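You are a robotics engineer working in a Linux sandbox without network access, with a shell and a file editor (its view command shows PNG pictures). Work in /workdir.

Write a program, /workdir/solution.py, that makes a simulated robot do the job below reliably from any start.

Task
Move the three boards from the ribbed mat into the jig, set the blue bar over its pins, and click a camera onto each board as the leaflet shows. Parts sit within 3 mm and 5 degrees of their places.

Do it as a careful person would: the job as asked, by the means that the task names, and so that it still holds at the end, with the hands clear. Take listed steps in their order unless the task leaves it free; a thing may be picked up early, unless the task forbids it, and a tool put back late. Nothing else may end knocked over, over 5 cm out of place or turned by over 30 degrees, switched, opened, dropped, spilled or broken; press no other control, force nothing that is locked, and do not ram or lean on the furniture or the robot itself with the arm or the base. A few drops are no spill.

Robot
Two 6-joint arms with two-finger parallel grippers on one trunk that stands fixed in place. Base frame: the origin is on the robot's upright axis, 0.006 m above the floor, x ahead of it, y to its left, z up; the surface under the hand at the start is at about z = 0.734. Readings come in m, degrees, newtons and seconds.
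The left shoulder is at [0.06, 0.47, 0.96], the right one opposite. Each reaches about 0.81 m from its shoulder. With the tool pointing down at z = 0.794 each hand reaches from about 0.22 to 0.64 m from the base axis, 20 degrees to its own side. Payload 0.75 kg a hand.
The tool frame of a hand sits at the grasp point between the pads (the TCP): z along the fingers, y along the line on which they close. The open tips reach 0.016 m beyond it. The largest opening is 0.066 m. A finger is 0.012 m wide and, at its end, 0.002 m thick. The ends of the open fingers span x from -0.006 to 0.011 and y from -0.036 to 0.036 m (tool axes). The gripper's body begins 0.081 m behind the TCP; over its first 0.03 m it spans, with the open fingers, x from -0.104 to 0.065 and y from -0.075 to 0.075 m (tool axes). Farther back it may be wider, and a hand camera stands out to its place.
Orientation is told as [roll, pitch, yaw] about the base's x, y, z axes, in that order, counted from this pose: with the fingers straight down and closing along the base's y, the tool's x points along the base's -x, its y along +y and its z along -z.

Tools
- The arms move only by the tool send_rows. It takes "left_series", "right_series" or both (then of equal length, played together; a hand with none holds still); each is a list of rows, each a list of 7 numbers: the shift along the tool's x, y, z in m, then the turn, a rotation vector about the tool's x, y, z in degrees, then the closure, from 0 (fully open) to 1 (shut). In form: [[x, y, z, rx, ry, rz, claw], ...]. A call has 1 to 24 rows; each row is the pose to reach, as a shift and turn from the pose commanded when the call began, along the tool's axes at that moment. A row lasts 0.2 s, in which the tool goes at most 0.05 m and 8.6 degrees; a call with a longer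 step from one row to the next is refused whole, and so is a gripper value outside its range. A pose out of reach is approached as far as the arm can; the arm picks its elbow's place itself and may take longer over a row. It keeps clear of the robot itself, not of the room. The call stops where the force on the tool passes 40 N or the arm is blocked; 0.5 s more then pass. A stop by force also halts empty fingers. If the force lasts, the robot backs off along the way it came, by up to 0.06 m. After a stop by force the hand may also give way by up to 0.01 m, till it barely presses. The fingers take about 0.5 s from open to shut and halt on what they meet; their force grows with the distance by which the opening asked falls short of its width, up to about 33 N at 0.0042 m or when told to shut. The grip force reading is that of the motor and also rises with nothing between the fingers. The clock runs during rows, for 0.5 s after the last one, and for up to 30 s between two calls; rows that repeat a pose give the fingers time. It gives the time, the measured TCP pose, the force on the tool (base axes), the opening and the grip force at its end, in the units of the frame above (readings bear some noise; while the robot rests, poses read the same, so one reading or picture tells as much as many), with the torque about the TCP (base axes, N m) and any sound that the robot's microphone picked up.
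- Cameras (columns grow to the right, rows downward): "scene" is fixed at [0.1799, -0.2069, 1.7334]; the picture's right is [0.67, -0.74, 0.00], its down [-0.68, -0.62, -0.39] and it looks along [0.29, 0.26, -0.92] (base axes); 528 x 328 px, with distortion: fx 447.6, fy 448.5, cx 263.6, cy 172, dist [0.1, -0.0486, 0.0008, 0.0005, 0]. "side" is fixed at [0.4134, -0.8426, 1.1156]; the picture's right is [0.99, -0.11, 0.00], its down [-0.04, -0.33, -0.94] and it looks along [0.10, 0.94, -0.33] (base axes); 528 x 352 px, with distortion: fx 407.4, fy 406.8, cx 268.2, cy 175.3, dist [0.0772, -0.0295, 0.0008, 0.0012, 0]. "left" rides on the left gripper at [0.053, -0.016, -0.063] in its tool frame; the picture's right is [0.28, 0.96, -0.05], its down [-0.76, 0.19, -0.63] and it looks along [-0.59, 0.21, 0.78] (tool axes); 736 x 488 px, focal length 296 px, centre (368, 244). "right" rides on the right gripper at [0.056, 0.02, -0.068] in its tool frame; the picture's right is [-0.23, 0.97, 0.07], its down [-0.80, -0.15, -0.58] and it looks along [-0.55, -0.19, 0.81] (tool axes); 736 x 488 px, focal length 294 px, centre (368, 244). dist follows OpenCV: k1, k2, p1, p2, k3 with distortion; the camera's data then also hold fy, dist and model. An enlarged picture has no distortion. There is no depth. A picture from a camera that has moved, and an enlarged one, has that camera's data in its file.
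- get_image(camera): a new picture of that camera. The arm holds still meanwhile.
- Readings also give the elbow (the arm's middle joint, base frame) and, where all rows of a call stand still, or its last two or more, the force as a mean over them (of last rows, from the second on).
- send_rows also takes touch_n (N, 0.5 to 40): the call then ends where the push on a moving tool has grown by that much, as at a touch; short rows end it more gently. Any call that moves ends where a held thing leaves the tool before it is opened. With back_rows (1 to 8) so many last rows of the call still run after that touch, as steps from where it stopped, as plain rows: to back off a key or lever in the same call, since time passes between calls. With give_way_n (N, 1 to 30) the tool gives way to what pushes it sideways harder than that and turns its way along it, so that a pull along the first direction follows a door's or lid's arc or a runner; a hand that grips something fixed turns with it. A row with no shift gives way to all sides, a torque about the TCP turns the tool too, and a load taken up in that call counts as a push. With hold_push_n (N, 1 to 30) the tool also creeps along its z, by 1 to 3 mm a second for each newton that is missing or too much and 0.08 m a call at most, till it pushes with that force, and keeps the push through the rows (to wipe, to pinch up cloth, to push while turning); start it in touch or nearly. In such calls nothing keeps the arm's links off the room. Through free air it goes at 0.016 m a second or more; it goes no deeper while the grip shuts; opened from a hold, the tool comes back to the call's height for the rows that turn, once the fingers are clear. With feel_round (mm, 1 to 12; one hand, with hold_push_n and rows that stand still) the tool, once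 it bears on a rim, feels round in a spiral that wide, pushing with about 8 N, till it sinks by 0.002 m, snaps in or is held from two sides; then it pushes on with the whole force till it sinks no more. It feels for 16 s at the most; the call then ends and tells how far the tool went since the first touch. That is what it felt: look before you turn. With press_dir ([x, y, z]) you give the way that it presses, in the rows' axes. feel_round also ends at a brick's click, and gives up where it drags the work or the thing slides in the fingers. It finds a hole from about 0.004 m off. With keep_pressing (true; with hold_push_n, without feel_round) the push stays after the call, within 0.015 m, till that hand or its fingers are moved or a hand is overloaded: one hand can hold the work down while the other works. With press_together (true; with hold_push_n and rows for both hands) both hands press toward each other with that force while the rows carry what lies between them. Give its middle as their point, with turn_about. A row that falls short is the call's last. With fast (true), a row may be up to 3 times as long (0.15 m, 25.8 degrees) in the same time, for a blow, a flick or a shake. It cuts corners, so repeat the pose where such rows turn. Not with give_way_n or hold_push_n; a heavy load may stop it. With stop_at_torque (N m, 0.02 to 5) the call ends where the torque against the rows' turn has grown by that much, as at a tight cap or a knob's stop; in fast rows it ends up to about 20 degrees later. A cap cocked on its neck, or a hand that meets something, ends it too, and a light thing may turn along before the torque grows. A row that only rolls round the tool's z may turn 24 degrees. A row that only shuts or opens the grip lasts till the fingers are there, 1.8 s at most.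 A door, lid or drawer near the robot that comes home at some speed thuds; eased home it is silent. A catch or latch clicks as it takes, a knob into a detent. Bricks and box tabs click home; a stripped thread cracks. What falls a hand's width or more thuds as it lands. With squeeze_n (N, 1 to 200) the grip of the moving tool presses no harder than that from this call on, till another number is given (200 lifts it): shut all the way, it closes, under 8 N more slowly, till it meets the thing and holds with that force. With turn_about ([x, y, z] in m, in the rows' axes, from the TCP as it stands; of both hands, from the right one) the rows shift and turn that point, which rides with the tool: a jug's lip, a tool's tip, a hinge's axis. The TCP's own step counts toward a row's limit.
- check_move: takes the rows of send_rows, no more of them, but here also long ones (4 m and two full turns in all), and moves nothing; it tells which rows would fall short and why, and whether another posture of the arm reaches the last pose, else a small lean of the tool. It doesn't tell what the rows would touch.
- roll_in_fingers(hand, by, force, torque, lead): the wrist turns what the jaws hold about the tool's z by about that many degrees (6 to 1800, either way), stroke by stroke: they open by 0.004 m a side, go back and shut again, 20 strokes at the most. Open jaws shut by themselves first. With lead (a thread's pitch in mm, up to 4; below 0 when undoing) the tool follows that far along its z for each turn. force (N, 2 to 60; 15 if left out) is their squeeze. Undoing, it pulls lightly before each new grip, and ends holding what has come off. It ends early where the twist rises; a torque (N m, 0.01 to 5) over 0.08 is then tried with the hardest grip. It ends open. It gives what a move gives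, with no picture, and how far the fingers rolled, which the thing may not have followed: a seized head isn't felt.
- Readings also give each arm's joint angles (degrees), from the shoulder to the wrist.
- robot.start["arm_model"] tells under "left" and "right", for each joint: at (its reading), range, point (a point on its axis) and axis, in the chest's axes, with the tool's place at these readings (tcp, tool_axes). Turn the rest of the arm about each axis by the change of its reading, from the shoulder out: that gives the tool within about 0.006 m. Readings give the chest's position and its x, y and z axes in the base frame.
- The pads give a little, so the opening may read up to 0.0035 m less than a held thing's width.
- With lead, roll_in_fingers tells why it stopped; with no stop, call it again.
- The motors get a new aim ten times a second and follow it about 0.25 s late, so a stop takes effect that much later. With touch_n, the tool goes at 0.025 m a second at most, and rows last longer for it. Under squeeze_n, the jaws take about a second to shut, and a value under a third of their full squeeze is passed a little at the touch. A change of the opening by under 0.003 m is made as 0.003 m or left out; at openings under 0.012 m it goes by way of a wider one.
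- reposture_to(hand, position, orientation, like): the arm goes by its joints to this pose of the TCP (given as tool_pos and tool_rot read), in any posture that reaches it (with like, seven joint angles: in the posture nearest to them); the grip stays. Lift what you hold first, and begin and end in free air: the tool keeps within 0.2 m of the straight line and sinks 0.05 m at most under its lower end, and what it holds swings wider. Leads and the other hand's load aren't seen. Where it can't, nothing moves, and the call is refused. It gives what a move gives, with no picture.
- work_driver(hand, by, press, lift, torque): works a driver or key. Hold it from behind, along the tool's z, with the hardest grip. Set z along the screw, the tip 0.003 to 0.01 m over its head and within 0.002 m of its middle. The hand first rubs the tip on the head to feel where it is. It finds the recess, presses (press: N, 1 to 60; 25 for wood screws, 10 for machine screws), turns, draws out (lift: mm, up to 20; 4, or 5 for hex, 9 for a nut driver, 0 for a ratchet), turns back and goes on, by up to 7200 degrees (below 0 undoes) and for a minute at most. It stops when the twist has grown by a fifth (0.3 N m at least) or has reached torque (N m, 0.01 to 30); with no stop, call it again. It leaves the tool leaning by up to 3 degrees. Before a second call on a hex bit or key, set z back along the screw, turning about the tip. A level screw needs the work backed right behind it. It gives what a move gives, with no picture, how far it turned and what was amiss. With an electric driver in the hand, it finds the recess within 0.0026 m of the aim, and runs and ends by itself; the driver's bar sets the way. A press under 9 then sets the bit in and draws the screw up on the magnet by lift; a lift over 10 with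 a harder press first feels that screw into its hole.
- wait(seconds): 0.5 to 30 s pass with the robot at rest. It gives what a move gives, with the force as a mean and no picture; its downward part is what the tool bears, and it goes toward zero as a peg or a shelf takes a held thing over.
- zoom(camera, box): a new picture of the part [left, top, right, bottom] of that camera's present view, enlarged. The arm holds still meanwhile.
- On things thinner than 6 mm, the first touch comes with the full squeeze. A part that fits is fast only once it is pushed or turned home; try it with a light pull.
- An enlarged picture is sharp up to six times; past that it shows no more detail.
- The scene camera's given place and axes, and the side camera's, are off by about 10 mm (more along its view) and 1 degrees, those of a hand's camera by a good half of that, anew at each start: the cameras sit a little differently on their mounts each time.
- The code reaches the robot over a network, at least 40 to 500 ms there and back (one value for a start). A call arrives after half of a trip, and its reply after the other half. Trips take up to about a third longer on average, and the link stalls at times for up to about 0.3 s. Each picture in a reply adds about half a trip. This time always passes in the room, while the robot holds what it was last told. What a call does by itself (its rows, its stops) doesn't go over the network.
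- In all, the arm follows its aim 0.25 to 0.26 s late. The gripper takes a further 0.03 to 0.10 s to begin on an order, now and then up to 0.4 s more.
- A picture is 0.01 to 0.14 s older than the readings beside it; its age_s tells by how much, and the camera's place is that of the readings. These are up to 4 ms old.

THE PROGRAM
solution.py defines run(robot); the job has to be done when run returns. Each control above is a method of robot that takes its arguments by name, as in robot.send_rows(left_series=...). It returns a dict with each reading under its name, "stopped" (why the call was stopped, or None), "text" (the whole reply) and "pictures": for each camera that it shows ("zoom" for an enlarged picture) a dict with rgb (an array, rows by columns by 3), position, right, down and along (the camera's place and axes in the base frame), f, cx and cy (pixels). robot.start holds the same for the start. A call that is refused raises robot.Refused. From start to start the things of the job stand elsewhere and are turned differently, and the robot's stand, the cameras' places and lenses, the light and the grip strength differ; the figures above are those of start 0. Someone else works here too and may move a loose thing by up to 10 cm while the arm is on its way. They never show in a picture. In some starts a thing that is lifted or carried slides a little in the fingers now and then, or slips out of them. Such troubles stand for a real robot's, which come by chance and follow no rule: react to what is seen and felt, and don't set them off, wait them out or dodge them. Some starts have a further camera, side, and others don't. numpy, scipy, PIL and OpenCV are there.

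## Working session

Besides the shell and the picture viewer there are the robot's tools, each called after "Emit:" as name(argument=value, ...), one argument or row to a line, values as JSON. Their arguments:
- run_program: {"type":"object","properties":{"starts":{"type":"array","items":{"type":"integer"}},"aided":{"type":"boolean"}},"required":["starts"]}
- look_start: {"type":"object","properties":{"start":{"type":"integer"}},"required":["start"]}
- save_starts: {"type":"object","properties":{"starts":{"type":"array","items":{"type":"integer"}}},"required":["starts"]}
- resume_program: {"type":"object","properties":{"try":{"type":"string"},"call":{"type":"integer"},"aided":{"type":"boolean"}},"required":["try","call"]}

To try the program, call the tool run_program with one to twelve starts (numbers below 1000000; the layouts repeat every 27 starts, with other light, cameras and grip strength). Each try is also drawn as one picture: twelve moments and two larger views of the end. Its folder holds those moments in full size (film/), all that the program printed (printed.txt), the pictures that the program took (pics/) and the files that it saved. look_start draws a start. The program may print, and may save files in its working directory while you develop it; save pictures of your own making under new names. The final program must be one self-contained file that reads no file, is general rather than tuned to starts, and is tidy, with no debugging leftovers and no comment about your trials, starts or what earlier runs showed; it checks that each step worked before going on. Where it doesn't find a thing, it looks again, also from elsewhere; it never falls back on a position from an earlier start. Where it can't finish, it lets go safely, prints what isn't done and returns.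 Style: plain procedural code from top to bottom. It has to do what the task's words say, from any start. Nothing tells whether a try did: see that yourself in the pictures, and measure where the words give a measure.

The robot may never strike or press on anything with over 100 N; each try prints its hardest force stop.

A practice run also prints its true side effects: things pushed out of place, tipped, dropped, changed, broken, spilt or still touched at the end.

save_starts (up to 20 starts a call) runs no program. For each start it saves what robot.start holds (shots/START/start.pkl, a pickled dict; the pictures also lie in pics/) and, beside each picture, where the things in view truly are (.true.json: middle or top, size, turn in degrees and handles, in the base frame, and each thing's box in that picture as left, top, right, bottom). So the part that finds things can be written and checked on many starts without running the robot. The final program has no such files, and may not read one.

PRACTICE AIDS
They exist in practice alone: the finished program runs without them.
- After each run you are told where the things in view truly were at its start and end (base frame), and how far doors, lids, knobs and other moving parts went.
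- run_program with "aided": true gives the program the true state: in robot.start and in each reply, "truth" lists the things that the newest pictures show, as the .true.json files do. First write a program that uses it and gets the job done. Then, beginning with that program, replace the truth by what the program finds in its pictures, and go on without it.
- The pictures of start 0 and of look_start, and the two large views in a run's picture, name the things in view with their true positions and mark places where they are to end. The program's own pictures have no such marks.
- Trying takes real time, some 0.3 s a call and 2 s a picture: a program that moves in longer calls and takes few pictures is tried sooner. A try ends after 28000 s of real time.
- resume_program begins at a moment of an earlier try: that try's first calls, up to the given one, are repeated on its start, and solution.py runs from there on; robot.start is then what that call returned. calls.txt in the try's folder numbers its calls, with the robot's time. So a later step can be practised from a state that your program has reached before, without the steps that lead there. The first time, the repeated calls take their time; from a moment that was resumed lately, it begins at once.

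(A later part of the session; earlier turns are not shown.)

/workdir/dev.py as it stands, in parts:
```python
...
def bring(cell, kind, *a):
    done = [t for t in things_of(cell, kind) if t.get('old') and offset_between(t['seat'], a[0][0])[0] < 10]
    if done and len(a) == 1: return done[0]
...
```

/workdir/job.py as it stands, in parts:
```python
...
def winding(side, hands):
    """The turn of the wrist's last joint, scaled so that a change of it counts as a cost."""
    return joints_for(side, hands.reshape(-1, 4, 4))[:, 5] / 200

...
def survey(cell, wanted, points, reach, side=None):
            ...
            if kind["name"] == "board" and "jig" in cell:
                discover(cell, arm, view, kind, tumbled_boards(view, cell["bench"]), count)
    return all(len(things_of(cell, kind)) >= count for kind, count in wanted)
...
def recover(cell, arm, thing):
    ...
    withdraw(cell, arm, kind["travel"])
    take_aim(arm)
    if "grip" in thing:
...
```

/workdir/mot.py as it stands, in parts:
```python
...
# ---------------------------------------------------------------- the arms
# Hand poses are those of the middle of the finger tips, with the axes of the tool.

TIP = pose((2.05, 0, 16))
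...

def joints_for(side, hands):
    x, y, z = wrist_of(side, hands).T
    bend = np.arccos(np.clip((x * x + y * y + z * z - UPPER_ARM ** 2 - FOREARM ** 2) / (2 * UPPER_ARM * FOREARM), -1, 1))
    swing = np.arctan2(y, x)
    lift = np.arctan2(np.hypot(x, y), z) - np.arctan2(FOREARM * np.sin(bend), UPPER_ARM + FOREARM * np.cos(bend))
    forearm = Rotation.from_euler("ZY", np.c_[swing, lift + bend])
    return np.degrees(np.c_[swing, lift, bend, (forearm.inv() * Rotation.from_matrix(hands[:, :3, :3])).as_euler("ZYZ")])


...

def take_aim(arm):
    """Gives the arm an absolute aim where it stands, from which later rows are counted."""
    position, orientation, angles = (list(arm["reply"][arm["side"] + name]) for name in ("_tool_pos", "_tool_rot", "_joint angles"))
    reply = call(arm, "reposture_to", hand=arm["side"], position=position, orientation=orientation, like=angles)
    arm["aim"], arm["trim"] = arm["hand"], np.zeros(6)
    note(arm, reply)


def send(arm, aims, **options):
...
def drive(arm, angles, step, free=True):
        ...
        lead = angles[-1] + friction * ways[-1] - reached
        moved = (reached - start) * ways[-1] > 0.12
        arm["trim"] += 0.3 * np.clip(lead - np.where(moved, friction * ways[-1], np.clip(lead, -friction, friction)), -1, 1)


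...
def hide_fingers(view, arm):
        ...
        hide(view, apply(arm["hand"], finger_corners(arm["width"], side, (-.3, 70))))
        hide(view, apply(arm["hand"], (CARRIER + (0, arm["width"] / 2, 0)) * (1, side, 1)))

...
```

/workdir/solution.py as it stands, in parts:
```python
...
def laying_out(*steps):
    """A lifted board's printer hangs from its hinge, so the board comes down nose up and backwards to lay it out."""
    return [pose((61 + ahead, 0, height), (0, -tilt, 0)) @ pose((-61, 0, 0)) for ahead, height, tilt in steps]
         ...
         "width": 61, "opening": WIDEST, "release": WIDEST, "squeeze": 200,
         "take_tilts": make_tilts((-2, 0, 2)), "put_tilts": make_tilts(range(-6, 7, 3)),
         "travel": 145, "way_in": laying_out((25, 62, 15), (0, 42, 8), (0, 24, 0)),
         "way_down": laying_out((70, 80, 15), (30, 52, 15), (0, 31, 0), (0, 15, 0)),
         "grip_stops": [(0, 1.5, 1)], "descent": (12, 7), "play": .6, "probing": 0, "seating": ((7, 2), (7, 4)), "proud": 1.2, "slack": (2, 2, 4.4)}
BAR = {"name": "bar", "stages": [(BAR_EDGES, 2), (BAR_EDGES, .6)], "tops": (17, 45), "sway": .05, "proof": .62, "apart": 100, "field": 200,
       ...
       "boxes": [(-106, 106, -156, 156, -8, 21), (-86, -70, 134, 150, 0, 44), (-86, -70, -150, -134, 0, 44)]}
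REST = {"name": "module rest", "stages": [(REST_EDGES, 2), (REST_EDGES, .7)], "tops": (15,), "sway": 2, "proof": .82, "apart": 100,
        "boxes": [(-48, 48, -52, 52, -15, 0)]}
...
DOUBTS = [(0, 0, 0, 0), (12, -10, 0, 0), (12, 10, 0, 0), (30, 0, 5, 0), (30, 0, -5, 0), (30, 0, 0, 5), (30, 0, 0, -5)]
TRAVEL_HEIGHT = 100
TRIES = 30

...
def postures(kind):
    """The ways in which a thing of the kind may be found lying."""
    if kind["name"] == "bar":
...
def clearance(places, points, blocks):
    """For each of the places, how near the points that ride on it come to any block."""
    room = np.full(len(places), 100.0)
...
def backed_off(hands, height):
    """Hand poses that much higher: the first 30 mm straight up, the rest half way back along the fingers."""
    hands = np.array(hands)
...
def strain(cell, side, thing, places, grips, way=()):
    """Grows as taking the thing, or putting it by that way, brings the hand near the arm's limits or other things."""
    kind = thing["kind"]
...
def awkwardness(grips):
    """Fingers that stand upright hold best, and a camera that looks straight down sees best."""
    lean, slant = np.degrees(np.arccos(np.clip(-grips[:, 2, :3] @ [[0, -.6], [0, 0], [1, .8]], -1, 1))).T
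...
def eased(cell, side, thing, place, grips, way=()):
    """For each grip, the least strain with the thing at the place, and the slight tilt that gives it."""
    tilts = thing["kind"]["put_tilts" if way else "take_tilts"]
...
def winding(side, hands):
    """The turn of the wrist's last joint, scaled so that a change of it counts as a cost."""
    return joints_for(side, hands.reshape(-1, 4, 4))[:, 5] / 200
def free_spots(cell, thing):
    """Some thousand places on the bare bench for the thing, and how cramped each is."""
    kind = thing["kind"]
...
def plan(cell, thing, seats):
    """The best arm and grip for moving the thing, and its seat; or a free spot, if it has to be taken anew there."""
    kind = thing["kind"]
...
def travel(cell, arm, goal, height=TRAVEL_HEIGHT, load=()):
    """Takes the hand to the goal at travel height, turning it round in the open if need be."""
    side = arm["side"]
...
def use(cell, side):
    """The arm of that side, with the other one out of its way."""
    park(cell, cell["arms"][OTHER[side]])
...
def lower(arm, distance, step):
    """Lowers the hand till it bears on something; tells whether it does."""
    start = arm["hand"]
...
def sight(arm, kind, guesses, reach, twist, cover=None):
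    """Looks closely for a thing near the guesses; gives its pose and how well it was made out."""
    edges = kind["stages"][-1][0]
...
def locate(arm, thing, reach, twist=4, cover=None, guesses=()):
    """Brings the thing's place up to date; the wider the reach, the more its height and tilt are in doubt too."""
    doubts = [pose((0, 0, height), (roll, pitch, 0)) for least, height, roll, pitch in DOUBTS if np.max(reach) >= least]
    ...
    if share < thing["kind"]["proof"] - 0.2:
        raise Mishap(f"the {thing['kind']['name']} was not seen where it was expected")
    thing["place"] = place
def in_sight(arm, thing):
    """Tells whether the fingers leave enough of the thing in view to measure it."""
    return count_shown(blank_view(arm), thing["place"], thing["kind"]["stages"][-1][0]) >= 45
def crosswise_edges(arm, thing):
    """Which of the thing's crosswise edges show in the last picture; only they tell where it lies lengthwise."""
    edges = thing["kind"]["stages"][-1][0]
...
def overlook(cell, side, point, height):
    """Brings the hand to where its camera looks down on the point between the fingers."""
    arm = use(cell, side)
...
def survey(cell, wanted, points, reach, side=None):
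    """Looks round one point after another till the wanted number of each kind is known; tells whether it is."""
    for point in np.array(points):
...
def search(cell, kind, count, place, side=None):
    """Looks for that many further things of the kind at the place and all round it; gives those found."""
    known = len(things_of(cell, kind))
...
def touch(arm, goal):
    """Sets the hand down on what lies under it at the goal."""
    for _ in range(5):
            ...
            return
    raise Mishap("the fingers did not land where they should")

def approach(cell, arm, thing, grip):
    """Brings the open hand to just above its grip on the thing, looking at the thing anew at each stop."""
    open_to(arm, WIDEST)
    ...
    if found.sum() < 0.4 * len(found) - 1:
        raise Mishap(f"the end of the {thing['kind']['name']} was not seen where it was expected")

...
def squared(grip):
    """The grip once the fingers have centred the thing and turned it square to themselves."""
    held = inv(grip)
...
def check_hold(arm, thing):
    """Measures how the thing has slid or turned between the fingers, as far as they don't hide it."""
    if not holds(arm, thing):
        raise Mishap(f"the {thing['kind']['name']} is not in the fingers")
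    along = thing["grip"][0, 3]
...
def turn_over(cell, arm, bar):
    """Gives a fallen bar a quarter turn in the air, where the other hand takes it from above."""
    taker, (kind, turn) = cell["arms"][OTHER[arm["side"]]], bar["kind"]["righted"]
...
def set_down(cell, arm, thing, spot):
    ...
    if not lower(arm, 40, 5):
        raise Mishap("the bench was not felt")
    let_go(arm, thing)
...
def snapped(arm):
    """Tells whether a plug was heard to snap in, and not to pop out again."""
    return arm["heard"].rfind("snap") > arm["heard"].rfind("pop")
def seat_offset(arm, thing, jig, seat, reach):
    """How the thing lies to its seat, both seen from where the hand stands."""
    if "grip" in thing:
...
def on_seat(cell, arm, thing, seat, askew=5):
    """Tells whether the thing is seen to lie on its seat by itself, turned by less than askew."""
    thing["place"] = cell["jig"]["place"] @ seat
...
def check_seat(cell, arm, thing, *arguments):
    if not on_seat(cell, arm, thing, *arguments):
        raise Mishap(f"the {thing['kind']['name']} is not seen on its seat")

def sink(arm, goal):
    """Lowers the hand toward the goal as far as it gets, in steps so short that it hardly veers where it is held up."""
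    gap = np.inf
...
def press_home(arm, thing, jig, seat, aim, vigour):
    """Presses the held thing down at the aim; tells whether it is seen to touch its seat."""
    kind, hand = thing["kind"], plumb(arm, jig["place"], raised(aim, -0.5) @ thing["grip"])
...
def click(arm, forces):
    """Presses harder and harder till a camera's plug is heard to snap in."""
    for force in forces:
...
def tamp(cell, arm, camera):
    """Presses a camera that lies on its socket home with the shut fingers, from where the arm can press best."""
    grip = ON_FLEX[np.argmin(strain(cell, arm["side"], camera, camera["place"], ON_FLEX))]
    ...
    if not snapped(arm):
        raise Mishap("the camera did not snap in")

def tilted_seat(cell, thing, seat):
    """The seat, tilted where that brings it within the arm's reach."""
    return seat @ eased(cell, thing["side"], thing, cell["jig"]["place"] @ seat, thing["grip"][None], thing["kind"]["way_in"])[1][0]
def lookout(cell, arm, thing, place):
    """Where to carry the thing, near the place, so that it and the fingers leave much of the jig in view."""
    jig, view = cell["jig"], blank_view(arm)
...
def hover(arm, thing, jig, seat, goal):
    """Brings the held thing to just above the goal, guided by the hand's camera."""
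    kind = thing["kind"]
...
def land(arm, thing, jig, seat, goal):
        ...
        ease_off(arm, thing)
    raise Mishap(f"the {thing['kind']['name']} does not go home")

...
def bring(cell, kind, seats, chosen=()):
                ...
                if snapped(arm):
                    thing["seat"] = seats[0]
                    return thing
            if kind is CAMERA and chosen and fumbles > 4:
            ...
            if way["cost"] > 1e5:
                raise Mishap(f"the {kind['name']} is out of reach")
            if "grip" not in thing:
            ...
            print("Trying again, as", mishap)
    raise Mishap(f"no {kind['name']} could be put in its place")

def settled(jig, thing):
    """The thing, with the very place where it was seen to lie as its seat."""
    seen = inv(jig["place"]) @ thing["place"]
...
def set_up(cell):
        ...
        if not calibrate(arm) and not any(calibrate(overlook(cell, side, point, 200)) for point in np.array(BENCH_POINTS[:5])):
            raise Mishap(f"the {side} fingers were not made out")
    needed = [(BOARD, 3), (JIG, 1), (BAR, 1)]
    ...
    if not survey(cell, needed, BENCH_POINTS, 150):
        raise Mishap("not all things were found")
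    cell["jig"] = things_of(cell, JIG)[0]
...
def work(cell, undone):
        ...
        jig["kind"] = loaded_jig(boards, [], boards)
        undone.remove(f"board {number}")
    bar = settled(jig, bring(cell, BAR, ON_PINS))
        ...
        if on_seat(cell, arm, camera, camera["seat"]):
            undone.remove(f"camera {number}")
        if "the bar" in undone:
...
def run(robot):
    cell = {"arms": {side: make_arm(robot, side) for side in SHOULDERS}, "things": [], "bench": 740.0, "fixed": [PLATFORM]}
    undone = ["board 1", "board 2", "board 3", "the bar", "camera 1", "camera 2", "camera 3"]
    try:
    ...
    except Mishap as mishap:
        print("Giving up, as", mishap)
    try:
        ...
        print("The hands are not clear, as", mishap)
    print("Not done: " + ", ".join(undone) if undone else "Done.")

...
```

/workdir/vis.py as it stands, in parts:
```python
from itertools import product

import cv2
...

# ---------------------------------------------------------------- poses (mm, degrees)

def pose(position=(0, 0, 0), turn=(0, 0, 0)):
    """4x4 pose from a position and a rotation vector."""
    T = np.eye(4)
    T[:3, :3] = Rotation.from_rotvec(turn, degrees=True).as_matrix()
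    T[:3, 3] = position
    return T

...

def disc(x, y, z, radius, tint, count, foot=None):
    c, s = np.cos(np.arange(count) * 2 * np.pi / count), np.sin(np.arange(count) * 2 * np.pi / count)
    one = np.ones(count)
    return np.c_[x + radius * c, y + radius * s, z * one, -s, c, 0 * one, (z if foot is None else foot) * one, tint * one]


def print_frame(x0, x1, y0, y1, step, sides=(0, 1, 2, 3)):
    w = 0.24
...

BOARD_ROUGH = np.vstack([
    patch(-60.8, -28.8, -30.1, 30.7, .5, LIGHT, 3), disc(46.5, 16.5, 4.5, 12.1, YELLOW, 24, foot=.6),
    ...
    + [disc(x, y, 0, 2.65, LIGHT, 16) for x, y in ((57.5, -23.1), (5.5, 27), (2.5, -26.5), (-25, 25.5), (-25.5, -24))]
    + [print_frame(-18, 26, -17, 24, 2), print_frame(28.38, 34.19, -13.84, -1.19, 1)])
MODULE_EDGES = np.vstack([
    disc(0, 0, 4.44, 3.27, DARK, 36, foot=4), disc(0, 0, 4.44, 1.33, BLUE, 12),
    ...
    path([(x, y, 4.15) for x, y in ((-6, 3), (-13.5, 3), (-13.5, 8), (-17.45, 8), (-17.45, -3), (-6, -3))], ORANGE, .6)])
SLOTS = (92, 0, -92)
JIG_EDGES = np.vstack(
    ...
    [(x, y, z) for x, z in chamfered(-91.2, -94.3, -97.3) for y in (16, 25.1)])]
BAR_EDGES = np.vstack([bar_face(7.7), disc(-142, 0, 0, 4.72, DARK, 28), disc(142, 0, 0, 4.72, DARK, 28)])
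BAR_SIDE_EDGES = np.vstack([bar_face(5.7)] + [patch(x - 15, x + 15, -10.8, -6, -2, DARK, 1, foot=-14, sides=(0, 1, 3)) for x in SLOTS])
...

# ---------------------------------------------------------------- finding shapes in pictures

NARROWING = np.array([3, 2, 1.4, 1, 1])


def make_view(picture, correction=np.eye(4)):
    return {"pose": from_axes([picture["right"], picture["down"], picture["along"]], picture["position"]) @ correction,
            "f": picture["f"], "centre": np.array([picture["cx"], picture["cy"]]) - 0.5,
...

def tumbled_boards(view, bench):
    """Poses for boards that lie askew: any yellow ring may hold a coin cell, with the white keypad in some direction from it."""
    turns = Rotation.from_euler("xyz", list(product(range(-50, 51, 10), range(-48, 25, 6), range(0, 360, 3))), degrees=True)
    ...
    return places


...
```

```bash
cd /workdir && sh kp.sh 104; cp job.py job_104.py; cp vis.py vis_104.py; cp mot.py mot_104.py; for d in keep/104*; do echo $d $(grep -c "heard: snap" $d/log.txt) $(grep -c "pop" $d/log.txt) $(grep -c "thud" $d/log.txt); done; sh lg.sh 104_start209 322 333 | cut -c1-130; echo ....; sh lg.sh 104_start209 500 556 | cut -c1-130
```

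```text
keep/104_start195 3 0 0
keep/104_start196 3 0 0
keep/104_start198 3 0 0
keep/104_start199 3 0 0
keep/104_start201 3 0 0
keep/104_start203 3 0 0
keep/104_start205 3 0 0
keep/104_start206 3 0 0
keep/104_start207 3 0 0
keep/104_start208 3 0 0
keep/104_start209 3 0 0
keep/104_start210 3 0 0
    nudge c322 [ 1.4 -1.1 -3.8] miss [-0.6  0.7 -0.2] spare [26.7] F[-3.9, -2.0, 0.1] w15.4
    nudge c323 [ 0.6 -0.7  0. ] miss [-0.6  0.7  0. ] spare [26.7] F[-3.5, -1.7, -0.5] w15.4
    nudge c324 [ 0.6 -0.7  0. ] miss [-0.6  0.7  0. ] spare [26.7] F[-3.0, -1.9, -0.7] w15.4
    nudge c325 [ 0.6 -0.7  0. ] miss [-0.6  0.7  0. ] spare [26.7] F[-3.1, -2.2, 0.4] w15.4
    nudge c326 [ 0.6 -0.7  0. ] miss [-0.7  1.2 -0.1] spare [26.8] F[-1.6, 0.1, 0.2] w15.4
    nudge c327 [ 0.7 -1.2  0. ] miss [-0.6  1.2  0. ] spare [26.7] F[-2.7, -0.4, -0.4] w15.4
    nudge c328 [ 0.6 -1.2  0. ] miss [-0.7  1.1 -0.2] spare [26.7] F[-2.9, -1.1, 0.9] w15.4
    nudge c329 [ 0.7 -1.1  0. ] miss [-0.1  1.3 -0.4] spare [26.7] F[0.8, 2.6, -0.5] w15.4
    nudge c330 [ 0.1 -1.3  0. ] miss [-0.1  1.3  0. ] spare [26.7] F[0.8, 1.7, -0.3] w15.4
    nudge c331 [ 0.1 -1.3  0. ] miss [-1.2  1.4 -0.4] spare [26.6] F[-2.1, 0.3, 0.5] w15.4
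Trying again, as the hand did not get to its goal
plan bar [488.3 -18.5 841.1] cost 6.3 right lean 13 flip 
== state 333 set_in cpu 56
....
    nudge c500 [-1.5 -0.  -6.7] miss [1.3 0.4 1. ] spare [17.8] F[-0.9, -1.0, 1.8] w24.1
  #178 c501 camera approach r2 q1.00 d[0.  0.4 0.1] [-0.   0.   0.1]
    nudge c503 [ 1.3 -0.1 -9.3] miss [-0.6  0.3 -0.8] spare [15.6] F[-1.9, -1.5, 1.3] w17.1
  #179 c504 camera grasp r3 q1.00 d[-0.2  0.8 -0.1] [ 0.1 -0.   0.1]
== state 505 click_on cpu 153
    !! 506 [] stopped in row 10 (right hand): the held thing left the tool; the commanded pose is now the measured one
Trying again, as the right arm was stopped: stopped in row 10 (right hand): the held thing left the tool; the commanded pose is no
  #180 c515 camera discover r2.5 q1.00 d[-0.  -0.   0.3] [-0.5 -0.8 -0. ]
  #181 c516 cameraB discover r2.5 q0.47 d[ 2.3 -0.7 -7.2] [-0.3  1.4 -0.8]
plan camera [ 446.6 -269.1  750.5] cost 4.2 right lean 20 flip 
  #182 c519 camera approach r32 q1.00 d[-7.1 -1.   0.5] [-1.3  0.4  0.2]
  #183 c521 camera approach r8 q0.99 d[-1.1  3.1  0.2] [-0.2 -0.1  0.1]
  #184 c523 camera approach r4 q0.99 d[-0.3  1.3  0.1] [ 0.  -0.1  0.1]
    nudge c524 [-0.9  0.8 -6.3] miss [ 0.4 -0.1 -0.4] spare [24.8] F[-1.1, -0.9, 1.4] w24.4
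  #185 c525 camera approach r2 q0.99 d[0.1 0.3 0. ] [ 0.  -0.   0.1]
    nudge c527 [-1.1 -0.  -3.8] miss [-0.5 -0.2 -0.6] spare [23.8] F[-1.0, -0.5, 1.0] w13.3
  #186 c528 camera grasp r3 q1.00 d[ 0.   0.2 -0.1] [-0.2 -0.1 -0.2]
    nudge c529 [ 0.5  0.2 -5.5] miss [-0.1 -0.4  2.3] spare [22.9] F[-4.2, -1.5, 6.4] w13.3
    nudge c530 [ 0.1  0.4 -2.3] miss [ 0.1 -0.3  2.3] spare [22.7] F[-4.1, -2.4, 7.4] w13.3
    nudge c531 [-0.1  0.3 -2.3] miss [ 0.3 -0.1  2.2] spare [22.3] F[-4.9, -2.9, 9.3] w13.3
    nudge c532 [-0.3  0.1 -2.2] miss [0.4 0.2 2. ] spare [22.2] F[-5.1, -4.1, 10.1] w13.0
    nudge c533 [-0.4 -0.2 -2. ] miss [0.7 0.4 2. ] spare [21.9] F[-4.3, -3.1, 10.3] w13.0
    nudge c534 [-0.7 -0.4 -2. ] miss [0.9 0.6 1.9] spare [21.7] F[-4.1, -2.5, 11.9] w13.0
  #187 c535 camera grasp r3 q0.99 d[ 1.3  0.3 -0. ] [-0.1  0.1 -0.3]
Trying again, as the camera is not in the fingers
    loosen c538 moved [ 0.1 -0.   0.2] F[-1.9, -1.5, 0.7] w11.0 g0.2
    out c539 moved [-0.2  0.2 26.2] F[-0.3, -0.4, -1.9] w11.0 g0.1
  #188 c545 camera discover r2.5 q1.00 d[0.  0.  0.2] [-0.6 -1.1  0.1]
  #189 c546 cameraB discover r2.5 q0.55 d[ 2.7 -1.  -7.1] [-4.2  7.9 -1.9]
plan camera [ 448.4 -266.9  750.8] cost 4.6 right lean 20 flip 
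  #190 c549 camera approach r32 q1.00 d[-6.5 -2.8  0.3] [-1.6  0.6  0.1]
  #191 c551 camera approach r8 q0.99 d[-1.3  2.5  0. ] [-0.4  0.   0. ]
  #192 c553 camera approach r4 q0.99 d[-0.1  1.3  0.1] [ 0.1 -0.   0.1]
    nudge c554 [-0.6  0.5 -5.7] miss [ 0.6 -0.6  0.9] spare [25.8] F[-0.8, -0.5, 1.2] w23.8
  #193 c555 camera approach r2 q0.99 d[-0.3  0.3  0.1] [0.  0.  0.1]
```

```bash
cd /workdir && sh lg.sh 104_start199 490 570 | grep -E "^(hover|press_home|tilt|plan|Try|bring|check)|!!|camera" | cut -c1-130 | head -60
```

```text
  #175 c490 camera approach r4 q1.00 d[0.5 0.6 0.2] [-0.1 -0.   0. ]
  #176 c492 camera approach r2 q1.00 d[0.1 0.3 0.2] [0.  0.1 0.1]
  #177 c495 camera grasp r3 q0.97 d[0.  0.2 0.1] [ 0.1 -0.1  0. ]
bring_over camera [ 0.6 -0.3 66.7] [0.7 0.3 0.2]
bring_over camera [-0.1  0.4 28. ] [ 0.2  0.5 -0. ]
bring_over camera [-1.1 -1.3 11.9] [-0.1  0.2  0.1]
tilt [0. 0. 0.] gripforce 29.7 corner [-2.3 -0.   1.2]
hover camera [0.  0.2 5.3] [ 0.5  0.3 -0.2]
press_home camera [2.  2.  2.7] [ 0.9 -0.5  0.1]
hover camera [0.9 0.8 7. ] [ 0.5  0.2 -0. ]
press_home camera [0.7 0.5 2.5] [0.4 0.3 0. ]
hover camera [ 0.9 -0.   7.4] [ 0.1  0.4 -0.1]
press_home camera [0.7 0.5 2.6] [ 0.2  0.2 -0.1]
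hover camera [-0.  -0.4  7.4] [-0.3  0.5 -0.1]
press_home camera [ 0.5 -0.1  2.5] [-0.3  0.3  0.4]
Trying again, as the camera does not go home
plan camera [ 560.4 -240.8  825.2] cost 6.6 right lean 25 flip 
bring_over camera [-42.5  -5.6  67.9] [-0.1 -0.5  0.4]
bring_over camera [-1.2  0.6 25.8] [-0.4  0.9 -0.2]
bring_over camera [-1.  -0.5 13.8] [ 0.1  0.1 -0.1]
tilt [0. 0. 0.] gripforce 30.3 corner [-2.3 -0.   1.2]
hover camera [0.1 0.5 6.3] [ 0.2 -0.1  0.1]
press_home camera [0.8 0.7 2.6] [ 0.3 -0.6  0. ]
hover camera [ 0.4 -0.   6. ] [-0.1 -0.4  0.3]
press_home camera [0.7 0.5 2.6] [ 0.2 -0.7 -0.1]
    !! 565 ['heard: snap'] None
```

```bash
cd /workdir && python -c "import black" 2>&1; python -c "import pyflakes" 2>&1; python --version; for f in vis.py mot.py job.py; do echo $f $(awk 'length>120' $f | wc -l); done; awk 'length>120{print FILENAME":"FNR": "$0}' vis.py mot.py
```

```text
Traceback (most recent call last):
  File "<string>", line 1, in <module>
    import black
ModuleNotFoundError: No module named 'black'
Traceback (most recent call last):
  File "<string>", line 1, in <module>
    import pyflakes
ModuleNotFoundError: No module named 'pyflakes'
Python 3.13.15
vis.py 15
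mot.py 11
job.py 57
vis.py:43: TINTS = np.array([[.4, .4, .4], [-.4, -.4, -.4], [.5, .5, -1], [1, 0, -1], [-1, 0, 1], [0, -1, 1], [0, -.2, 1], [.4, -.9, 1]],
vis.py:68:     return np.c_[x + radius * c, y + radius * s, z * one, -s, c, 0 * one, (z if foot is None else foot) * one, tint * one]
vis.py:94:     return np.vstack([patch(-148, 148, -half, half, 0, ROYAL, 3, sides=(0, 2)), patch(-151.8, 151.8, -half, half, 0, ROYAL, 1, sides=(1, 3))])
vis.py:113:     line((-7.53, 2.3, .37), (-7.53, -2.3, .37), BLUE, .6), line((-13.5, -2.8, .79), (-13.5, 2.8, .79), STEEL, .6, foot=.26)])
vis.py:117:     path([(x, y, 4.15) for x, y in ((-6, 3), (-13.5, 3), (-13.5, 8), (-17.45, 8), (-17.45, -3), (-6, -3))], ORANGE, .6)])
vis.py:127: BAR_SIDE_EDGES = np.vstack([bar_face(5.7)] + [patch(x - 15, x + 15, -10.8, -6, -2, DARK, 1, foot=-14, sides=(0, 1, 3)) for x in SLOTS])
vis.py:187:     strip = sum(sample(view["rgb"], at[:, None] + steps[:, None] * across[:, None] + k * along[:, None]) for k in (-1, 0, 1)) / 3
vis.py:199:     """Pose at which the shapes lie on their edges in the views, and the share found of those in sight, or of the least expected."""
vis.py:212:                 slope = scale[:, None] * np.c_[across, -(across * local[:, :2]).sum(1) / local[:, 2]] @ to_camera[:3, :3]
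vis.py:269:         places.append(guess @ pose(((x - size[1] // 2) * grain, (y - size[0] // 2) * grain, 0), (0, 0, best_turn[y, x])))
vis.py:280:     """Poses for boards that lie askew: any yellow ring may hold a coin cell, with the white keypad in some direction from it."""
vis.py:281:     turns = Rotation.from_euler("xyz", list(product(range(-50, 51, 10), range(-48, 25, 6), range(0, 360, 3))), degrees=True)
vis.py:290:                 inside, outside = (sample(view["rgb"].min(2), pixels(view, apply(inv(view["pose"]), centre + rim))) for rim in rims)
vis.py:319:                 trial, merit = fit([(view, shape)], start, grain * NARROWING, (15, 15, 10, kind["sway"], 3, 5), trial, least)
vis.py:328:     """Scans and fits ever finer shapes round one guess after another; gives the best pose and its share of edges found."""
mot.py:13: CARRIER = np.array([(x, y, -depth) for x, depth, outer in ((-26, 53, 30), (8, 62, 30), (10, 85, 48), (-26, 100, 48)) for y in (5, outer)])
mot.py:27:     bend = np.arccos(np.clip((x * x + y * y + z * z - UPPER_ARM ** 2 - FOREARM ** 2) / (2 * UPPER_ARM * FOREARM), -1, 1))
mot.py:31:     return np.degrees(np.c_[swing, lift, bend, (forearm.inv() * Rotation.from_matrix(hands[:, :3, :3])).as_euler("ZYZ")])
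mot.py:42:     return np.min([598 - norm(wrist_of(side, hands), axis=1), 2 * (81 - q[:, 1]), 2 * (q[:, 4] - 12), 2 * (124 - q[:, 4]),
mot.py:73:     position, orientation, angles = (list(arm["reply"][arm["side"] + name]) for name in ("_tool_pos", "_tool_rot", "_joint angles"))
mot.py:93:     """Leads the joints through the angles, aiming each ahead by its sag and its friction; in free air it learns the rest."""
mot.py:107:         arm["trim"] += 0.3 * np.clip(lead - np.where(moved, friction * ways[-1], np.clip(lead, -friction, friction)), -1, 1)
mot.py:139:     circles = [pose(position + radius * np.array([np.cos(angle), np.sin(angle), 0]), (0, 0, radius / 3 * np.sin(1.5 * angle))) @ upright
mot.py:167:     """Opens the fingers a little and has them stay as they then are; repeated rows would take them by way of a wider opening."""
mot.py:212:         picture = call(arm, "zoom", camera=arm["side"], box=[*corner.tolist(), *(corner + extent).tolist()])["pictures"]["zoom"]
mot.py:234:     arm = {"robot": robot, "side": side, "claw": 0.0, "heard": "", "stops": 0, "lens": make_view(robot.start["pictures"][side])}
```

```bash
cd /workdir && python - <<'E'
from ed import *
V='vis.py'
sub(V,'''from itertools import product
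''','''"""Puts three terminal boards into the jig, sets the bar over its pins and clicks a camera onto each board.

All things are found and measured by fitting their edges in pictures of the hand cameras. The arms are soft and read
their poses some millimetres wrong, so each thing is steered to its seat by what the carrying hand itself sees.
A step that does not work out raises Mishap; the thing is then looked for anew and the step is tried again.
Lengths are in mm and angles in degrees; a pose or place is a 4x4 matrix.
"""
from itertools import product
''')
sub(V,'poses (mm, degrees)','poses')
sub(V,'''    """4x4 pose from a position and a rotation vector."""
    T = np.eye(4)
    T[:3, :3] = Rotation.from_rotvec(turn, degrees=True).as_matrix()
    T[:3, 3] = position
    return T''','''    """The pose with that position and rotation vector."""
    place = np.eye(4)
    place[:3, :3] = Rotation.from_rotvec(turn, degrees=True).as_matrix()
    place[:3, 3] = position
    return place''')
fn(V,'turn_of','''
def turn_of(place):
    return Rotation.from_matrix(place[:3, :3]).as_rotvec(degrees=True)''')
fn(V,'yaw_of','''
def yaw_of(place):
    return np.degrees(np.arctan2(place[1, 0], place[0, 0]))''')
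fn(V,'apply','''
def apply(place, points):
    return np.asarray(points, float) @ place[:3, :3].T + place[:3, 3]


def distance(one, other):
    return norm((one - other)[:3, 3])


def corners_of(box):
    """The corners of a box given as x0, x1, y0, y1, z0, z1."""
    return np.array(list(product(box[:2], box[2:4], box[4:])))''')
sub(V,'''TINTS = np.array([[.4, .4, .4], [-.4, -.4, -.4], [.5, .5, -1], [1, 0, -1], [-1, 0, 1], [0, -1, 1], [0, -.2, 1], [.4, -.9, 1]],
                 np.float32)
''','''TINTS = np.float32([(.4, .4, .4), (-.4, -.4, -.4), (.5, .5, -1), (1, 0, -1),
                    (-1, 0, 1), (0, -1, 1), (0, -.2, 1), (.4, -.9, 1)])
''')
fn(V,'disc','''
def disc(x, y, z, radius, tint, count, foot=None):
    angles = np.arange(count) * 2 * np.pi / count
    return np.array([(x + radius * cos, y + radius * sin, z, -sin, cos, 0, z if foot is None else foot, tint)
                     for cos, sin in zip(np.cos(angles), np.sin(angles))])''')
sub(V,'''ROYAL, 3, sides=(0, 2)), patch(-151.8''','''ROYAL, 3, sides=(0, 2)),
                      patch(-151.8''')
fn(V,'print_frame','''
def white_frame(x0, x1, y0, y1, step):
    """A thin white line round a part on the board."""
    return np.vstack([patch(x0 - out, x1 + out, y0 - out, y1 + out, 0, tint, step)
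                      for out, tint in ((.24, LIGHT), (-.24, DARK))])''')
sub(V,'''[print_frame(-18, 26, -17, 24, 2), print_frame(28.38''','''[white_frame(-18, 26, -17, 24, 2), white_frame(28.38''')
sub(V,'''BOARD_ROUGH = ''','''# A board's x runs from its keypad to its printer; z = 0 is its top face.
BOARD_ROUGH = ''')
sub(V,'''MODULE_EDGES = ''','''# A camera module's x runs from its plug to its head, under whose middle the origin lies.
MODULE_EDGES = ''')
sub(V,'''SLOTS = (92''','''# The jig's x runs along the slots, away from the pins; z = 0 is the top of its plate.
SLOTS = (92''')
sub(V,'''BAR_EDGES = np''','''# The bar's x runs along it; z = 0 is whichever face is on top.
BAR_EDGES = np''')
sub(V,'''BLUE, .6), line((-13.5''','''BLUE, .6),
    line((-13.5''')
sub(V,'''(-17.45, -3), (-6, -3))], ORANGE, .6)])''','''(-17.45, -3), (-6, -3))],
         ORANGE, .6)])''')
sub(V,'''np.vstack([bar_face(5.7)] + [patch''','''np.vstack(
    [bar_face(5.7)] + [patch''')
sub(V,'''# ---------------------------------------------------------------- finding shapes in pictures
''','''# ---------------------------------------------------------------- finding shapes in pictures
# A view is a picture with its camera's pose and lens; "open" marks the pixels that nothing known hides.
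''')
sub(V,'''def make_view(picture, correction=np.eye(4)):''','''def make_view(picture):''')
sub(V,''' @ correction,''',''',''')
sub(V,'''    strip = sum(sample(view["rgb"], at[:, None] + steps[:, None] * across[:, None] + k * along[:, None]) for k in (-1, 0, 1)) / 3
''','''    crossings = at[:, None] + steps[:, None] * across[:, None]
    strip = sum(sample(view["rgb"], crossings + k * along[:, None]) for k in (-1, 0, 1)) / 3
''')
sub(V,'''    """Pose at which the shapes lie on their edges in the views, and the share found of those in sight, or of the least expected."""''',
'''    """The pose at which the shapes lie on their edges in the views, and the share of the edges that was found.

    The share is of those in sight, or of the least expected. The leeway tells how far the guess may be off.
    """''')
sub(V,'''                slope = scale[:, None] * np.c_[across, -(across * local[:, :2]).sum(1) / local[:, 2]] @ to_camera[:3, :3]
''','''                inward = -(across * local[:, :2]).sum(1) / local[:, 2]
                slope = scale[:, None] * np.c_[across, inward] @ to_camera[:3, :3]
''')
sub(V,'''        places.append(guess @ pose(((x - size[1] // 2) * grain, (y - size[0] // 2) * grain, 0), (0, 0, best_turn[y, x])))
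''','''        shift = grain * np.array([x - size[1] // 2, y - size[0] // 2, 0])
        places.append(guess @ pose(shift, (0, 0, best_turn[y, x])))
''')
fn(V,'tumbled_boards','''
def tumbled_boards(view, bench):
    """Poses for boards that lie askew: any yellow ring may be a coin cell's, with the white keypad some way from it."""
    angles = list(product(range(-50, 51, 10), range(-48, 25, 6), range(0, 360, 3)))
    turns = Rotation.from_euler("xyz", angles, degrees=True)
    square, coin = patch(-1, 1, -1, 1, 0, LIGHT, .3)[:, :3], np.array([46.5, 16.5, 3])
    rims = [(square * (16 + out, 30 + out, 1) - (44.8, 0, 0) - coin) @ turns.inv().as_matrix() for out in (-3, 3)]
    rings, whiteness, places = cv2.dilate(np.uint8(yellow(view["rgb"])), np.ones((5, 5))), view["rgb"].min(2), []
    for ring in cv2.findContours(rings, cv2.RETR_EXTERNAL, cv2.CHAIN_APPROX_NONE)[0]:
        (middle, radius), fits = cv2.minEnclosingCircle(ring), []
        for blur in (1.5, 2.5, 3.5, 4.5):
            centre = apply(view["pose"], np.r_[middle - view["centre"], view["f"]] * 12.2 / max(radius - blur, 1))
            if -20 < centre[2] - bench < 140:
                inside, outside = (sample(whiteness, pixels(view, apply(inv(view["pose"]), centre + rim)))
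                                   for rim in rims)
                for turn in turns[np.argsort((outside - inside).clip(-60).sum(1))[:4]].as_rotvec(degrees=True):
                    fits.append(fit([(view, BOARD_ROUGH)], pose(centre, turn) @ pose(-coin), (6, 4.5, 3, 2, 1.5)))
        places += [place for place, _ in sorted(fits, key=lambda result: result[1])[-2:]]
    return places''')
sub(V,'''    least = count_shown(view, place, stages[-1][0])
    while''','''    least, leeway = count_shown(view, place, stages[-1][0]), (15, 15, 10, kind["sway"], 3, 5)
    while''')
sub(V,'''grain * NARROWING, (15, 15, 10, kind["sway"], 3, 5), trial, least)''','''grain * NARROWING, leeway, trial, least)''')
sub(V,'''gives the best pose and its share of edges found."""''','''gives the best pose and its share of edges."""''')

M='mot.py'
sub(M,'''# Hand poses are those of the middle of the finger tips, with the axes of the tool.
''','''# Hand poses are those of the middle of the finger tips, with the axes of the tool. An arm's record holds where its
# "hand" is read, the "aim" it was last given, a learnt "trim" for its joints and its camera's "mount" on the hand.
''')
sub(M,'''CARRIER = np.array([(x, y, -depth) for x, depth, outer in ((-26, 53, 30), (8, 62, 30), (10, 85, 48), (-26, 100, 48)) for y in (5, outer)])
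STIFFNESS = np.array([43, 240, 230, 65, 85, 10])''','''FINGER_ROOT = np.array([(-26, 5, -53), (-26, 30, -53), (8, 5, -62), (8, 30, -62),
                        (10, 5, -85), (10, 48, -85), (-26, 5, -100), (-26, 48, -100)])
STIFFNESS = np.array([43, 240, 230, 65, 85, 10])  # of the joints, in N m per radian''')
sub(M,'(CARRIER + (0','(FINGER_ROOT + (0')
fn(M,'joints_for','''
def joints_for(side, hands):
    x, y, z = wrist_of(side, hands).T
    cosine = (x * x + y * y + z * z - UPPER_ARM ** 2 - FOREARM ** 2) / (2 * UPPER_ARM * FOREARM)
    swing, bend = np.arctan2(y, x), np.arccos(np.clip(cosine, -1, 1))
    lift = np.arctan2(np.hypot(x, y), z) - np.arctan2(FOREARM * np.sin(bend), UPPER_ARM + FOREARM * np.cos(bend))
    wrist = Rotation.from_euler("ZY", np.c_[swing, lift + bend]).inv() * Rotation.from_matrix(hands[:, :3, :3])
    return np.degrees(np.c_[swing, lift, bend, wrist.as_euler("ZYZ")])''')
sub(M,'''axis=1), 2 * (81 - q[:, 1]), 2 * (q[:, 4] - 12), 2 * (124 - q[:, 4]),
                   2 * (172''','''axis=1), 2 * (81 - q[:, 1]),
                   2 * (q[:, 4] - 12), 2 * (124 - q[:, 4]), 2 * (172''')
fn(M,'take_aim','''
def take_aim(arm):
    """Gives the arm an absolute aim where it stands, from which later rows are counted."""
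    side, last = arm["side"], arm["reply"]
    reply = call(arm, "reposture_to", hand=side, position=list(last[side + "_tool_pos"]),
                 orientation=list(last[side + "_tool_rot"]), like=list(last[side + "_joint angles"]))
    arm["aim"], arm["trim"] = arm["hand"], np.zeros(6)
    note(arm, reply)''')
sub(M,'''aiming each ahead by its sag and its friction; in free air it learns the rest."""''','''aimed ahead by their sag and friction; in free air it learns the rest."""''')
sub(M,'''        moved = (reached - start) * ways[-1] > 0.12
        arm["trim"] += 0.3 * np.clip(lead - np.where(moved, friction * ways[-1], np.clip(lead, -friction, friction)), -1, 1)
''','''        turned = (reached - start) * ways[-1] > 0.12
        due = np.where(turned, friction * ways[-1], np.clip(lead, -friction, friction))
        arm["trim"] += 0.3 * np.clip(lead - due, -1, 1)
''')
sub(M,'''    circles = [pose(position + radius * np.array([np.cos(angle), np.sin(angle), 0]), (0, 0, radius / 3 * np.sin(1.5 * angle))) @ upright
               for angle in np.arange(16) * np.pi / 4]''','''    circles = [pose(position + radius * np.array([np.cos(angle), np.sin(angle), 0]),
                    (0, 0, radius / 3 * np.sin(1.5 * angle))) @ upright for angle in np.arange(16) * np.pi / 4]''')
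sub(M,'''Opens the fingers a little and has them stay as they then are; repeated rows would take them by way of a wider opening.''','''Opens the fingers a little and leaves them so; repeated rows would take them by way of a wider opening.''')
sub(M,'''        picture = call(arm, "zoom", camera=arm["side"], box=[*corner.tolist(), *(corner + extent).tolist()])["pictures"]["zoom"]
''','''        box = np.r_[corner, corner + extent].tolist()
        picture = call(arm, "zoom", camera=arm["side"], box=box)["pictures"]["zoom"]
''')
sub(M,'''"stops": 0, "lens": make_view''','''"stops": 0,
           "lens": make_view''')
E
awk 'length>120{print FILENAME":"FNR": "$0}' vis.py mot.py; python -c "
import vis, vis_104 as o, numpy as np
for k in dir(o):
    a=getattr(o,k)
    if isinstance(a,np.ndarray): print(k, np.allclose(a,getattr(vis,k)), end='; ')"
```

```text
BAR_BACK_EDGES True; BAR_EDGES True; BAR_SIDE_EDGES True; BOARD_FINE True; BOARD_ROUGH True; JIG_EDGES True; MODULE_BACK_EDGES True; MODULE_EDGES True; NARROWING True; REST_EDGES True; SAMPLE_CARD_EDGES True; TINTS True; 
```

```bash
cd /workdir && cat > job.py <<'E'
from mot import *

# ---------------------------------------------------------------- the things of the job
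# A thing has a "kind" and a "place"; while held, a "grip" (the hand's pose in its frame) and the "side" that holds it;
# once in place, a "seat" in the jig's frame. A kind tells, in the thing's own frame:
#   seeing    stages: ever finer shapes, each with its grain     tops: heights over the bench at which it may lie
#             sway: doubt of its roll     proof: share of edges that proves it     apart: least distance of two
#             field: half the width of a view that searches for it
#   taking    boxes: its bulk     foot: its height when it lies on the bench     grips: the grips to choose from
#             width, opening, release: the fingers' gap when holding, nearing and leaving it     squeeze: in N
#             grip_stops: heights over the grip at which the hand halts, with the play allowed aside and in height
#   carrying  take_tilts, put_tilts: slight tilts allowed for the sake of reach     travel: the hand's height
#             way_in, way_down: the poses by which it nears its seat, or the bench
#   seating   descent: heights at which it is lined up, to within play     probing: lengthwise shift at a new try
#             seating: forces to press with, each with a radius to rattle by
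#             proud, slack: how high, and how far off in x, y and yaw, it may be seen when it is home


def make_grips(point, leans, flips=(0, 180), headings=(0,)):
    """Grips across the thing's y axis, with the fingers' lowest corner at the point, turned by each heading."""
    corners = 5 * np.sin(np.radians(leans))
    leaning = [pose(np.add(point, (corner, 0, abs(corner))), (0, -lean, 0)) for lean, corner in zip(leans, corners)]
    return np.array([pose(turn=(0, 0, heading)) @ tips @ pose(turn=(0, 0, flip)) @ DOWN
                     for tips, flip, heading in product(leaning, flips, headings)])


def make_tilts(rolls, pitches=(0,), yaws=(0,)):
    return np.array([pose(turn=(0, 0, yaw)) @ pose(turn=(roll, pitch, 0))
                     for roll, pitch, yaw in product(rolls, pitches, yaws)])


def laying_out(*steps):
    """A lifted board's printer hangs from its hinge, so the board comes down nose up and backwards to lay it out."""
    return [pose((61 + ahead, 0, height), (0, -tilt, 0)) @ pose((-61, 0, 0)) for ahead, height, tilt in steps]


BOARD = {
    "name": "board", "stages": [(BOARD_ROUGH, 1.5), (BOARD_FINE, .3)],
    "tops": (20, 45), "sway": 2, "proof": .6, "apart": 45, "field": 150,
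    "boxes": [(-62, 61, -31, 31, -5.5, 4), (61, 130, -41, 41, -5.5, 35), (61, 100, -41, 41, -66, 0)], "foot": 6.3,
    "grips": np.vstack([make_grips((4, .45, -4.2), range(-15, 46, 5)),
                        make_grips((4, .45, -4.2), (-35, -25), flips=(0,))]),
    "width": 61, "opening": WIDEST, "release": WIDEST, "squeeze": 200, "grip_stops": [(0, 1.5, 1)],
    "take_tilts": make_tilts((-2, 0, 2)), "put_tilts": make_tilts(range(-6, 7, 3)), "travel": 145,
    "way_in": laying_out((25, 62, 15), (0, 42, 8), (0, 24, 0)),
    "way_down": laying_out((70, 80, 15), (30, 52, 15), (0, 31, 0), (0, 15, 0)),
    "descent": (12, 7), "play": .6, "probing": 0, "seating": [(7, 2), (7, 4)], "proud": 1.2, "slack": (2, 2, 4.4)}
BAR = {
    "name": "bar", "stages": [(BAR_EDGES, 2), (BAR_EDGES, .6)],
    "tops": (17, 45), "sway": .05, "proof": .62, "apart": 100, "field": 200,
    "boxes": [(-152, 152, -8, 8, -15, 0)], "foot": 17,
    "grips": make_grips((-77, 0, -10), (0, 5, 10), flips=(180,), headings=(0, 180)),
    "width": 16, "opening": 36, "release": 36, "squeeze": 200, "grip_stops": [(0, 1.5, 1)],
    "take_tilts": make_tilts(range(-15, 16, 5)), "put_tilts": make_tilts(range(-15, 16, 5)), "travel": 110,
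    "way_in": [pose((0, 0, 54)), pose((0, 0, 40))], "way_down": [pose((0, 0, 20))],
    "descent": (32, 28), "play": .6, "probing": 4, "seating": [(5, 2), (5, 3), (5, 3)],
    "proud": 5, "slack": (12, 3, 1.5)}
CAMERA = {
    "name": "camera", "stages": [(MODULE_EDGES, .5), (MODULE_EDGES, .2)],
    "tops": (9, 28, 47), "sway": 2, "proof": .68, "apart": 25, "field": 70,
    "boxes": [(-17.4, -13.5, -8.1, 3.1, -.3, .9), (-13.5, -4, -3.1, 3.1, -.3, .4), (-4.2, 4.2, -4.2, 4.2, -.3, 4.5)],
    "foot": .3, "grips": make_grips((0, 0, 1.2), range(-30, 46, 5)),
    "width": 8.3, "opening": 17, "release": 15, "squeeze": 32, "grip_stops": [(0, 1.5, 1)],
    "take_tilts": make_tilts((-4, 0, 4), (-5, 0, 5), range(-15, 16, 5)),
    "put_tilts": np.vstack([make_tilts(np.linspace(-4.5, 4.5, 7), (-8, -4, 0, 4), (-1, 0, 1)),
                            make_tilts(range(-14, 15, 2), (-8, -4, 0))]),
    "travel": 95, "way_in": [pose((0, 0, 28)), pose((0, 0, 14))], "way_down": [pose((0, 0, 18))],
    "descent": (7,), "play": .8, "probing": 0, "seating": [(2, 0)], "proud": 2.9, "slack": (1.2, 1.2, 1.9)}
JIG = {
    "name": "jig", "stages": [(JIG_EDGES, 3), (JIG_EDGES, .6)], "posts": JIG_POSTS, "covers": [],
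    "tops": (8,), "sway": 2, "proof": .6, "apart": 100,
    "boxes": [(-106, 106, -156, 156, -8, 21), (-86, -70, 134, 150, 0, 44), (-86, -70, -150, -134, 0, 44)]}
REST = {
    "name": "module rest", "stages": [(REST_EDGES, 2), (REST_EDGES, .7)],
    "tops": (15,), "sway": 2, "proof": .82, "apart": 100, "boxes": [(-48, 48, -52, 52, -15, 0)]}

# A fallen bar is held nearer its middle; "righted" tells what a quarter turn makes of it.
FIRM_BAR = {**BAR, "grips": make_grips((-46, 0, -11), (0, 5, 10), flips=(180,), headings=(0, 180)),
            "grip_stops": [(0, 6, 7)]}
BAR_ON_SIDE = {**FIRM_BAR, "stages": [(BAR_SIDE_EDGES, 2), (BAR_SIDE_EDGES, .6)], "sway": 1, "width": 12,
               "righted": (FIRM_BAR, pose((0, 6, -8), (-90, 0, 0)))}
BAR_ON_BACK = {**FIRM_BAR, "stages": [(BAR_BACK_EDGES, 2), (BAR_BACK_EDGES, .6)], "sway": 1,
               "righted": (BAR_ON_SIDE, pose((0, 8, -6), (-90, 0, 0)))}
# Among a board's parts the fingers have little room beside a camera.
CAMERA_ON_BOARD = {**CAMERA, "grips": make_grips((0, 0, 1.4), range(-30, 46, 5)), "opening": 13, "release": 11.5,
                   "grip_stops": [(6, .6, 1.5), (0, 1.5, 1)]}
CAMERA_ON_BACK = {**CAMERA_ON_BOARD, "stages": [(MODULE_BACK_EDGES, .5), (MODULE_BACK_EDGES, .25)], "proof": .74,
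                  "release": 15}

IN_SLOT = [pose((-30, y, 16)) for y in SLOTS]
ON_PINS = [pose((-77.8, 0, 32), (0, 0, turn)) for turn in (90, -90)]
ON_BOARD = pose((46.77, -5.02, 1.35))
ON_FLEX = pose((-8.9, 0, .4)) @ make_grips((0, 0, 0), (40, 45, 50), flips=(180,), headings=range(-30, 31, 15))
PLATFORM = (np.eye(4), (-500, 205, -800, 800, 0, 845))  # the robot's own
BEHIND_JIG = (160, 600, -900, 900, 0, 300)
MAT_UNDER_BOARD = (-80, 80, -50, 50, -20, -6)
SAMPLE_BOARD = (-95, 69, -38, 46, -8, 5)
BENCH_POINTS = [(490, 230), (500, -100), (340, -150), (500, -340), (350, 90),
                (500, 80), (430, 380), (380, -380), (600, 330), (600, -420)]  # views that cover all that is in reach
DOUBTS = [(0, 0, 0, 0), (12, -10, 0, 0), (12, 10, 0, 0),
          (30, 0, 5, 0), (30, 0, -5, 0), (30, 0, 0, 5), (30, 0, 0, -5)]  # least reach, height, roll, pitch
TRAVEL_HEIGHT = 100
TRIES = 30


def postures(kind):
    """The ways in which a thing of the kind may be found lying."""
    if kind["name"] == "bar":
        return BAR, BAR_ON_SIDE, BAR_ON_BACK
    return (kind, CAMERA_ON_BACK) if kind is CAMERA_ON_BOARD else (kind,)


def things_of(cell, kind):
    return [thing for thing in cell["things"] if thing["kind"]["name"] == kind["name"]]


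def usable(things):
    return [thing for thing in things if "aside" not in thing]


# ---------------------------------------------------------------- planning


def obstacles(cell, but=None):
    others = [thing for thing in cell["things"] if thing is not but]
    return cell["fixed"] + [(thing["place"], box) for thing in others for box in thing["kind"]["boxes"]]


def clearance(places, points, blocks):
    """For each of the places, how near the points that ride on it come to any block."""
    room = np.full(len(places), 100.0)
    for frame, (x0, x1, y0, y1, _, top) in blocks:
        relative = inv(frame) @ places
        x, y, z = np.swapaxes(relative[:, :3, :3] @ points.T + relative[:, :3, 3:], 0, 1)
        room = np.minimum(room, np.max([x0 - x, x - x1, y0 - y, y - y1, z - top], axis=0).min(1))
    return room


def hand_points(opening):
    half = (*product((28, -28), (15, 30, 45, 60, 75), [80]), (-106, 25, 111), (-85, 25, 118), (56, 28, 72), (66, 28, 88))
    body = [(x, side * y, -depth) for side in (1, -1) for x, y, depth in half]
    corners = np.vstack([finger_corners(opening, side, (25, 36, 47, 58, 69)) for side in (1, -1)])
    return np.vstack([body, corners, (corners[::2] + corners[1::2]) / 2])


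def outline_points(kind):
    return np.array([(x, y, box[4]) for box in kind["boxes"]
                     for x in np.linspace(*box[:2], 7) for y in np.linspace(*box[2:4], 3)])


def backed_off(hands, height):
    """Hand poses that much higher: the first 30 mm straight up, the rest half way back along the fingers."""
    hands = np.array(hands)
    slant = np.maximum(np.asarray(height) - 30, 0)[..., None] / 2
    hands[..., :2, 3] += slant * hands[..., :2, 2] / hands[..., 2:3, 2]
    hands[..., 2, 3] += height
    return hands


def aloft(cell, hands, height=TRAVEL_HEIGHT):
    return backed_off(hands, np.maximum(cell["bench"] + height - hands[..., 2, 3], 0))


def strain(cell, side, thing, places, grips, way=()):
    """Grows as taking the thing, or putting it by that way, brings the hand near the arm's limits or other things."""
    kind = thing["kind"]
    stations = [places @ step @ grips for step in (*way[:1], np.eye(4))]
    reach = np.min([spare_reach(side, hands) for hands in (*stations, aloft(cell, stations[0], kind["travel"]))], 0)
    room = np.min([clearance(hands, hand_points(kind["opening"]), obstacles(cell, thing)) for hands in stations], 0)
    return np.exp(np.minimum((12 - reach) / 5, 20)) + np.exp(np.minimum((8 - room) / 4, 20))


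def awkwardness(grips):
    """Fingers that stand upright hold best, and a camera that looks straight down sees best."""
    lean, slant = np.degrees(np.arccos(np.clip(-grips[:, 2, :3] @ [[0, -.6], [0, 0], [1, .8]], -1, 1))).T
    return (lean / 40) ** 2 + (slant / 42) ** 4


def eased(cell, side, thing, place, grips, way=()):
    """For each grip, the least strain with the thing at the place, and the slight tilt that gives it."""
    tilts, slight = (thing["kind"]["put_tilts"], (3, 6, 2)) if way else (thing["kind"]["take_tilts"], (3, 6, 6))
    costs = np.array([norm(turn_of(tilt) / slight) ** 2 + strain(cell, side, thing, place @ tilt, grips, way)
                      for tilt in tilts])
    return costs.min(0), tilts[costs.argmin(0)]


def winding(side, hands):
    """The turn of the wrist's last joint, scaled so that a change of it counts as a cost."""
    return joints_for(side, hands.reshape(-1, 4, 4))[:, 5] / 200


def free_spots(cell, thing):
    """Some thousand places on the bare bench for the thing, and how cramped each is."""
    kind = thing["kind"]
    turns = np.array([pose((0, 0, cell["bench"] + kind["foot"]), (0, 0, yaw)) for yaw in range(0, 360, 10)])
    spots = np.vstack([pose((x, y, 0)) @ turns for x in range(250, 480, 10) for y in range(-300, 301, 15)])
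    blocks = [block for block in obstacles(cell, thing) if block is not cell["floor"]]
    room = np.min([clearance(spots @ pose((ahead, 0, 0)), outline_points(kind) * (1, 1, 0) - (0, 0, 50), blocks)
                   for ahead in (0, kind["way_down"][0][0, 3] * 0.6)], axis=0)
    free = np.random.default_rng(0).permutation(np.flatnonzero(room >= min(0, room.max())))[:4000]
    elbow_room = clearance(spots[free] @ DOWN, hand_points(WIDEST), [PLATFORM])
    return spots[free], np.exp((30 - room[free]) / 8) + 4 * np.exp(-elbow_room / 35)


def plan(cell, thing, seats):
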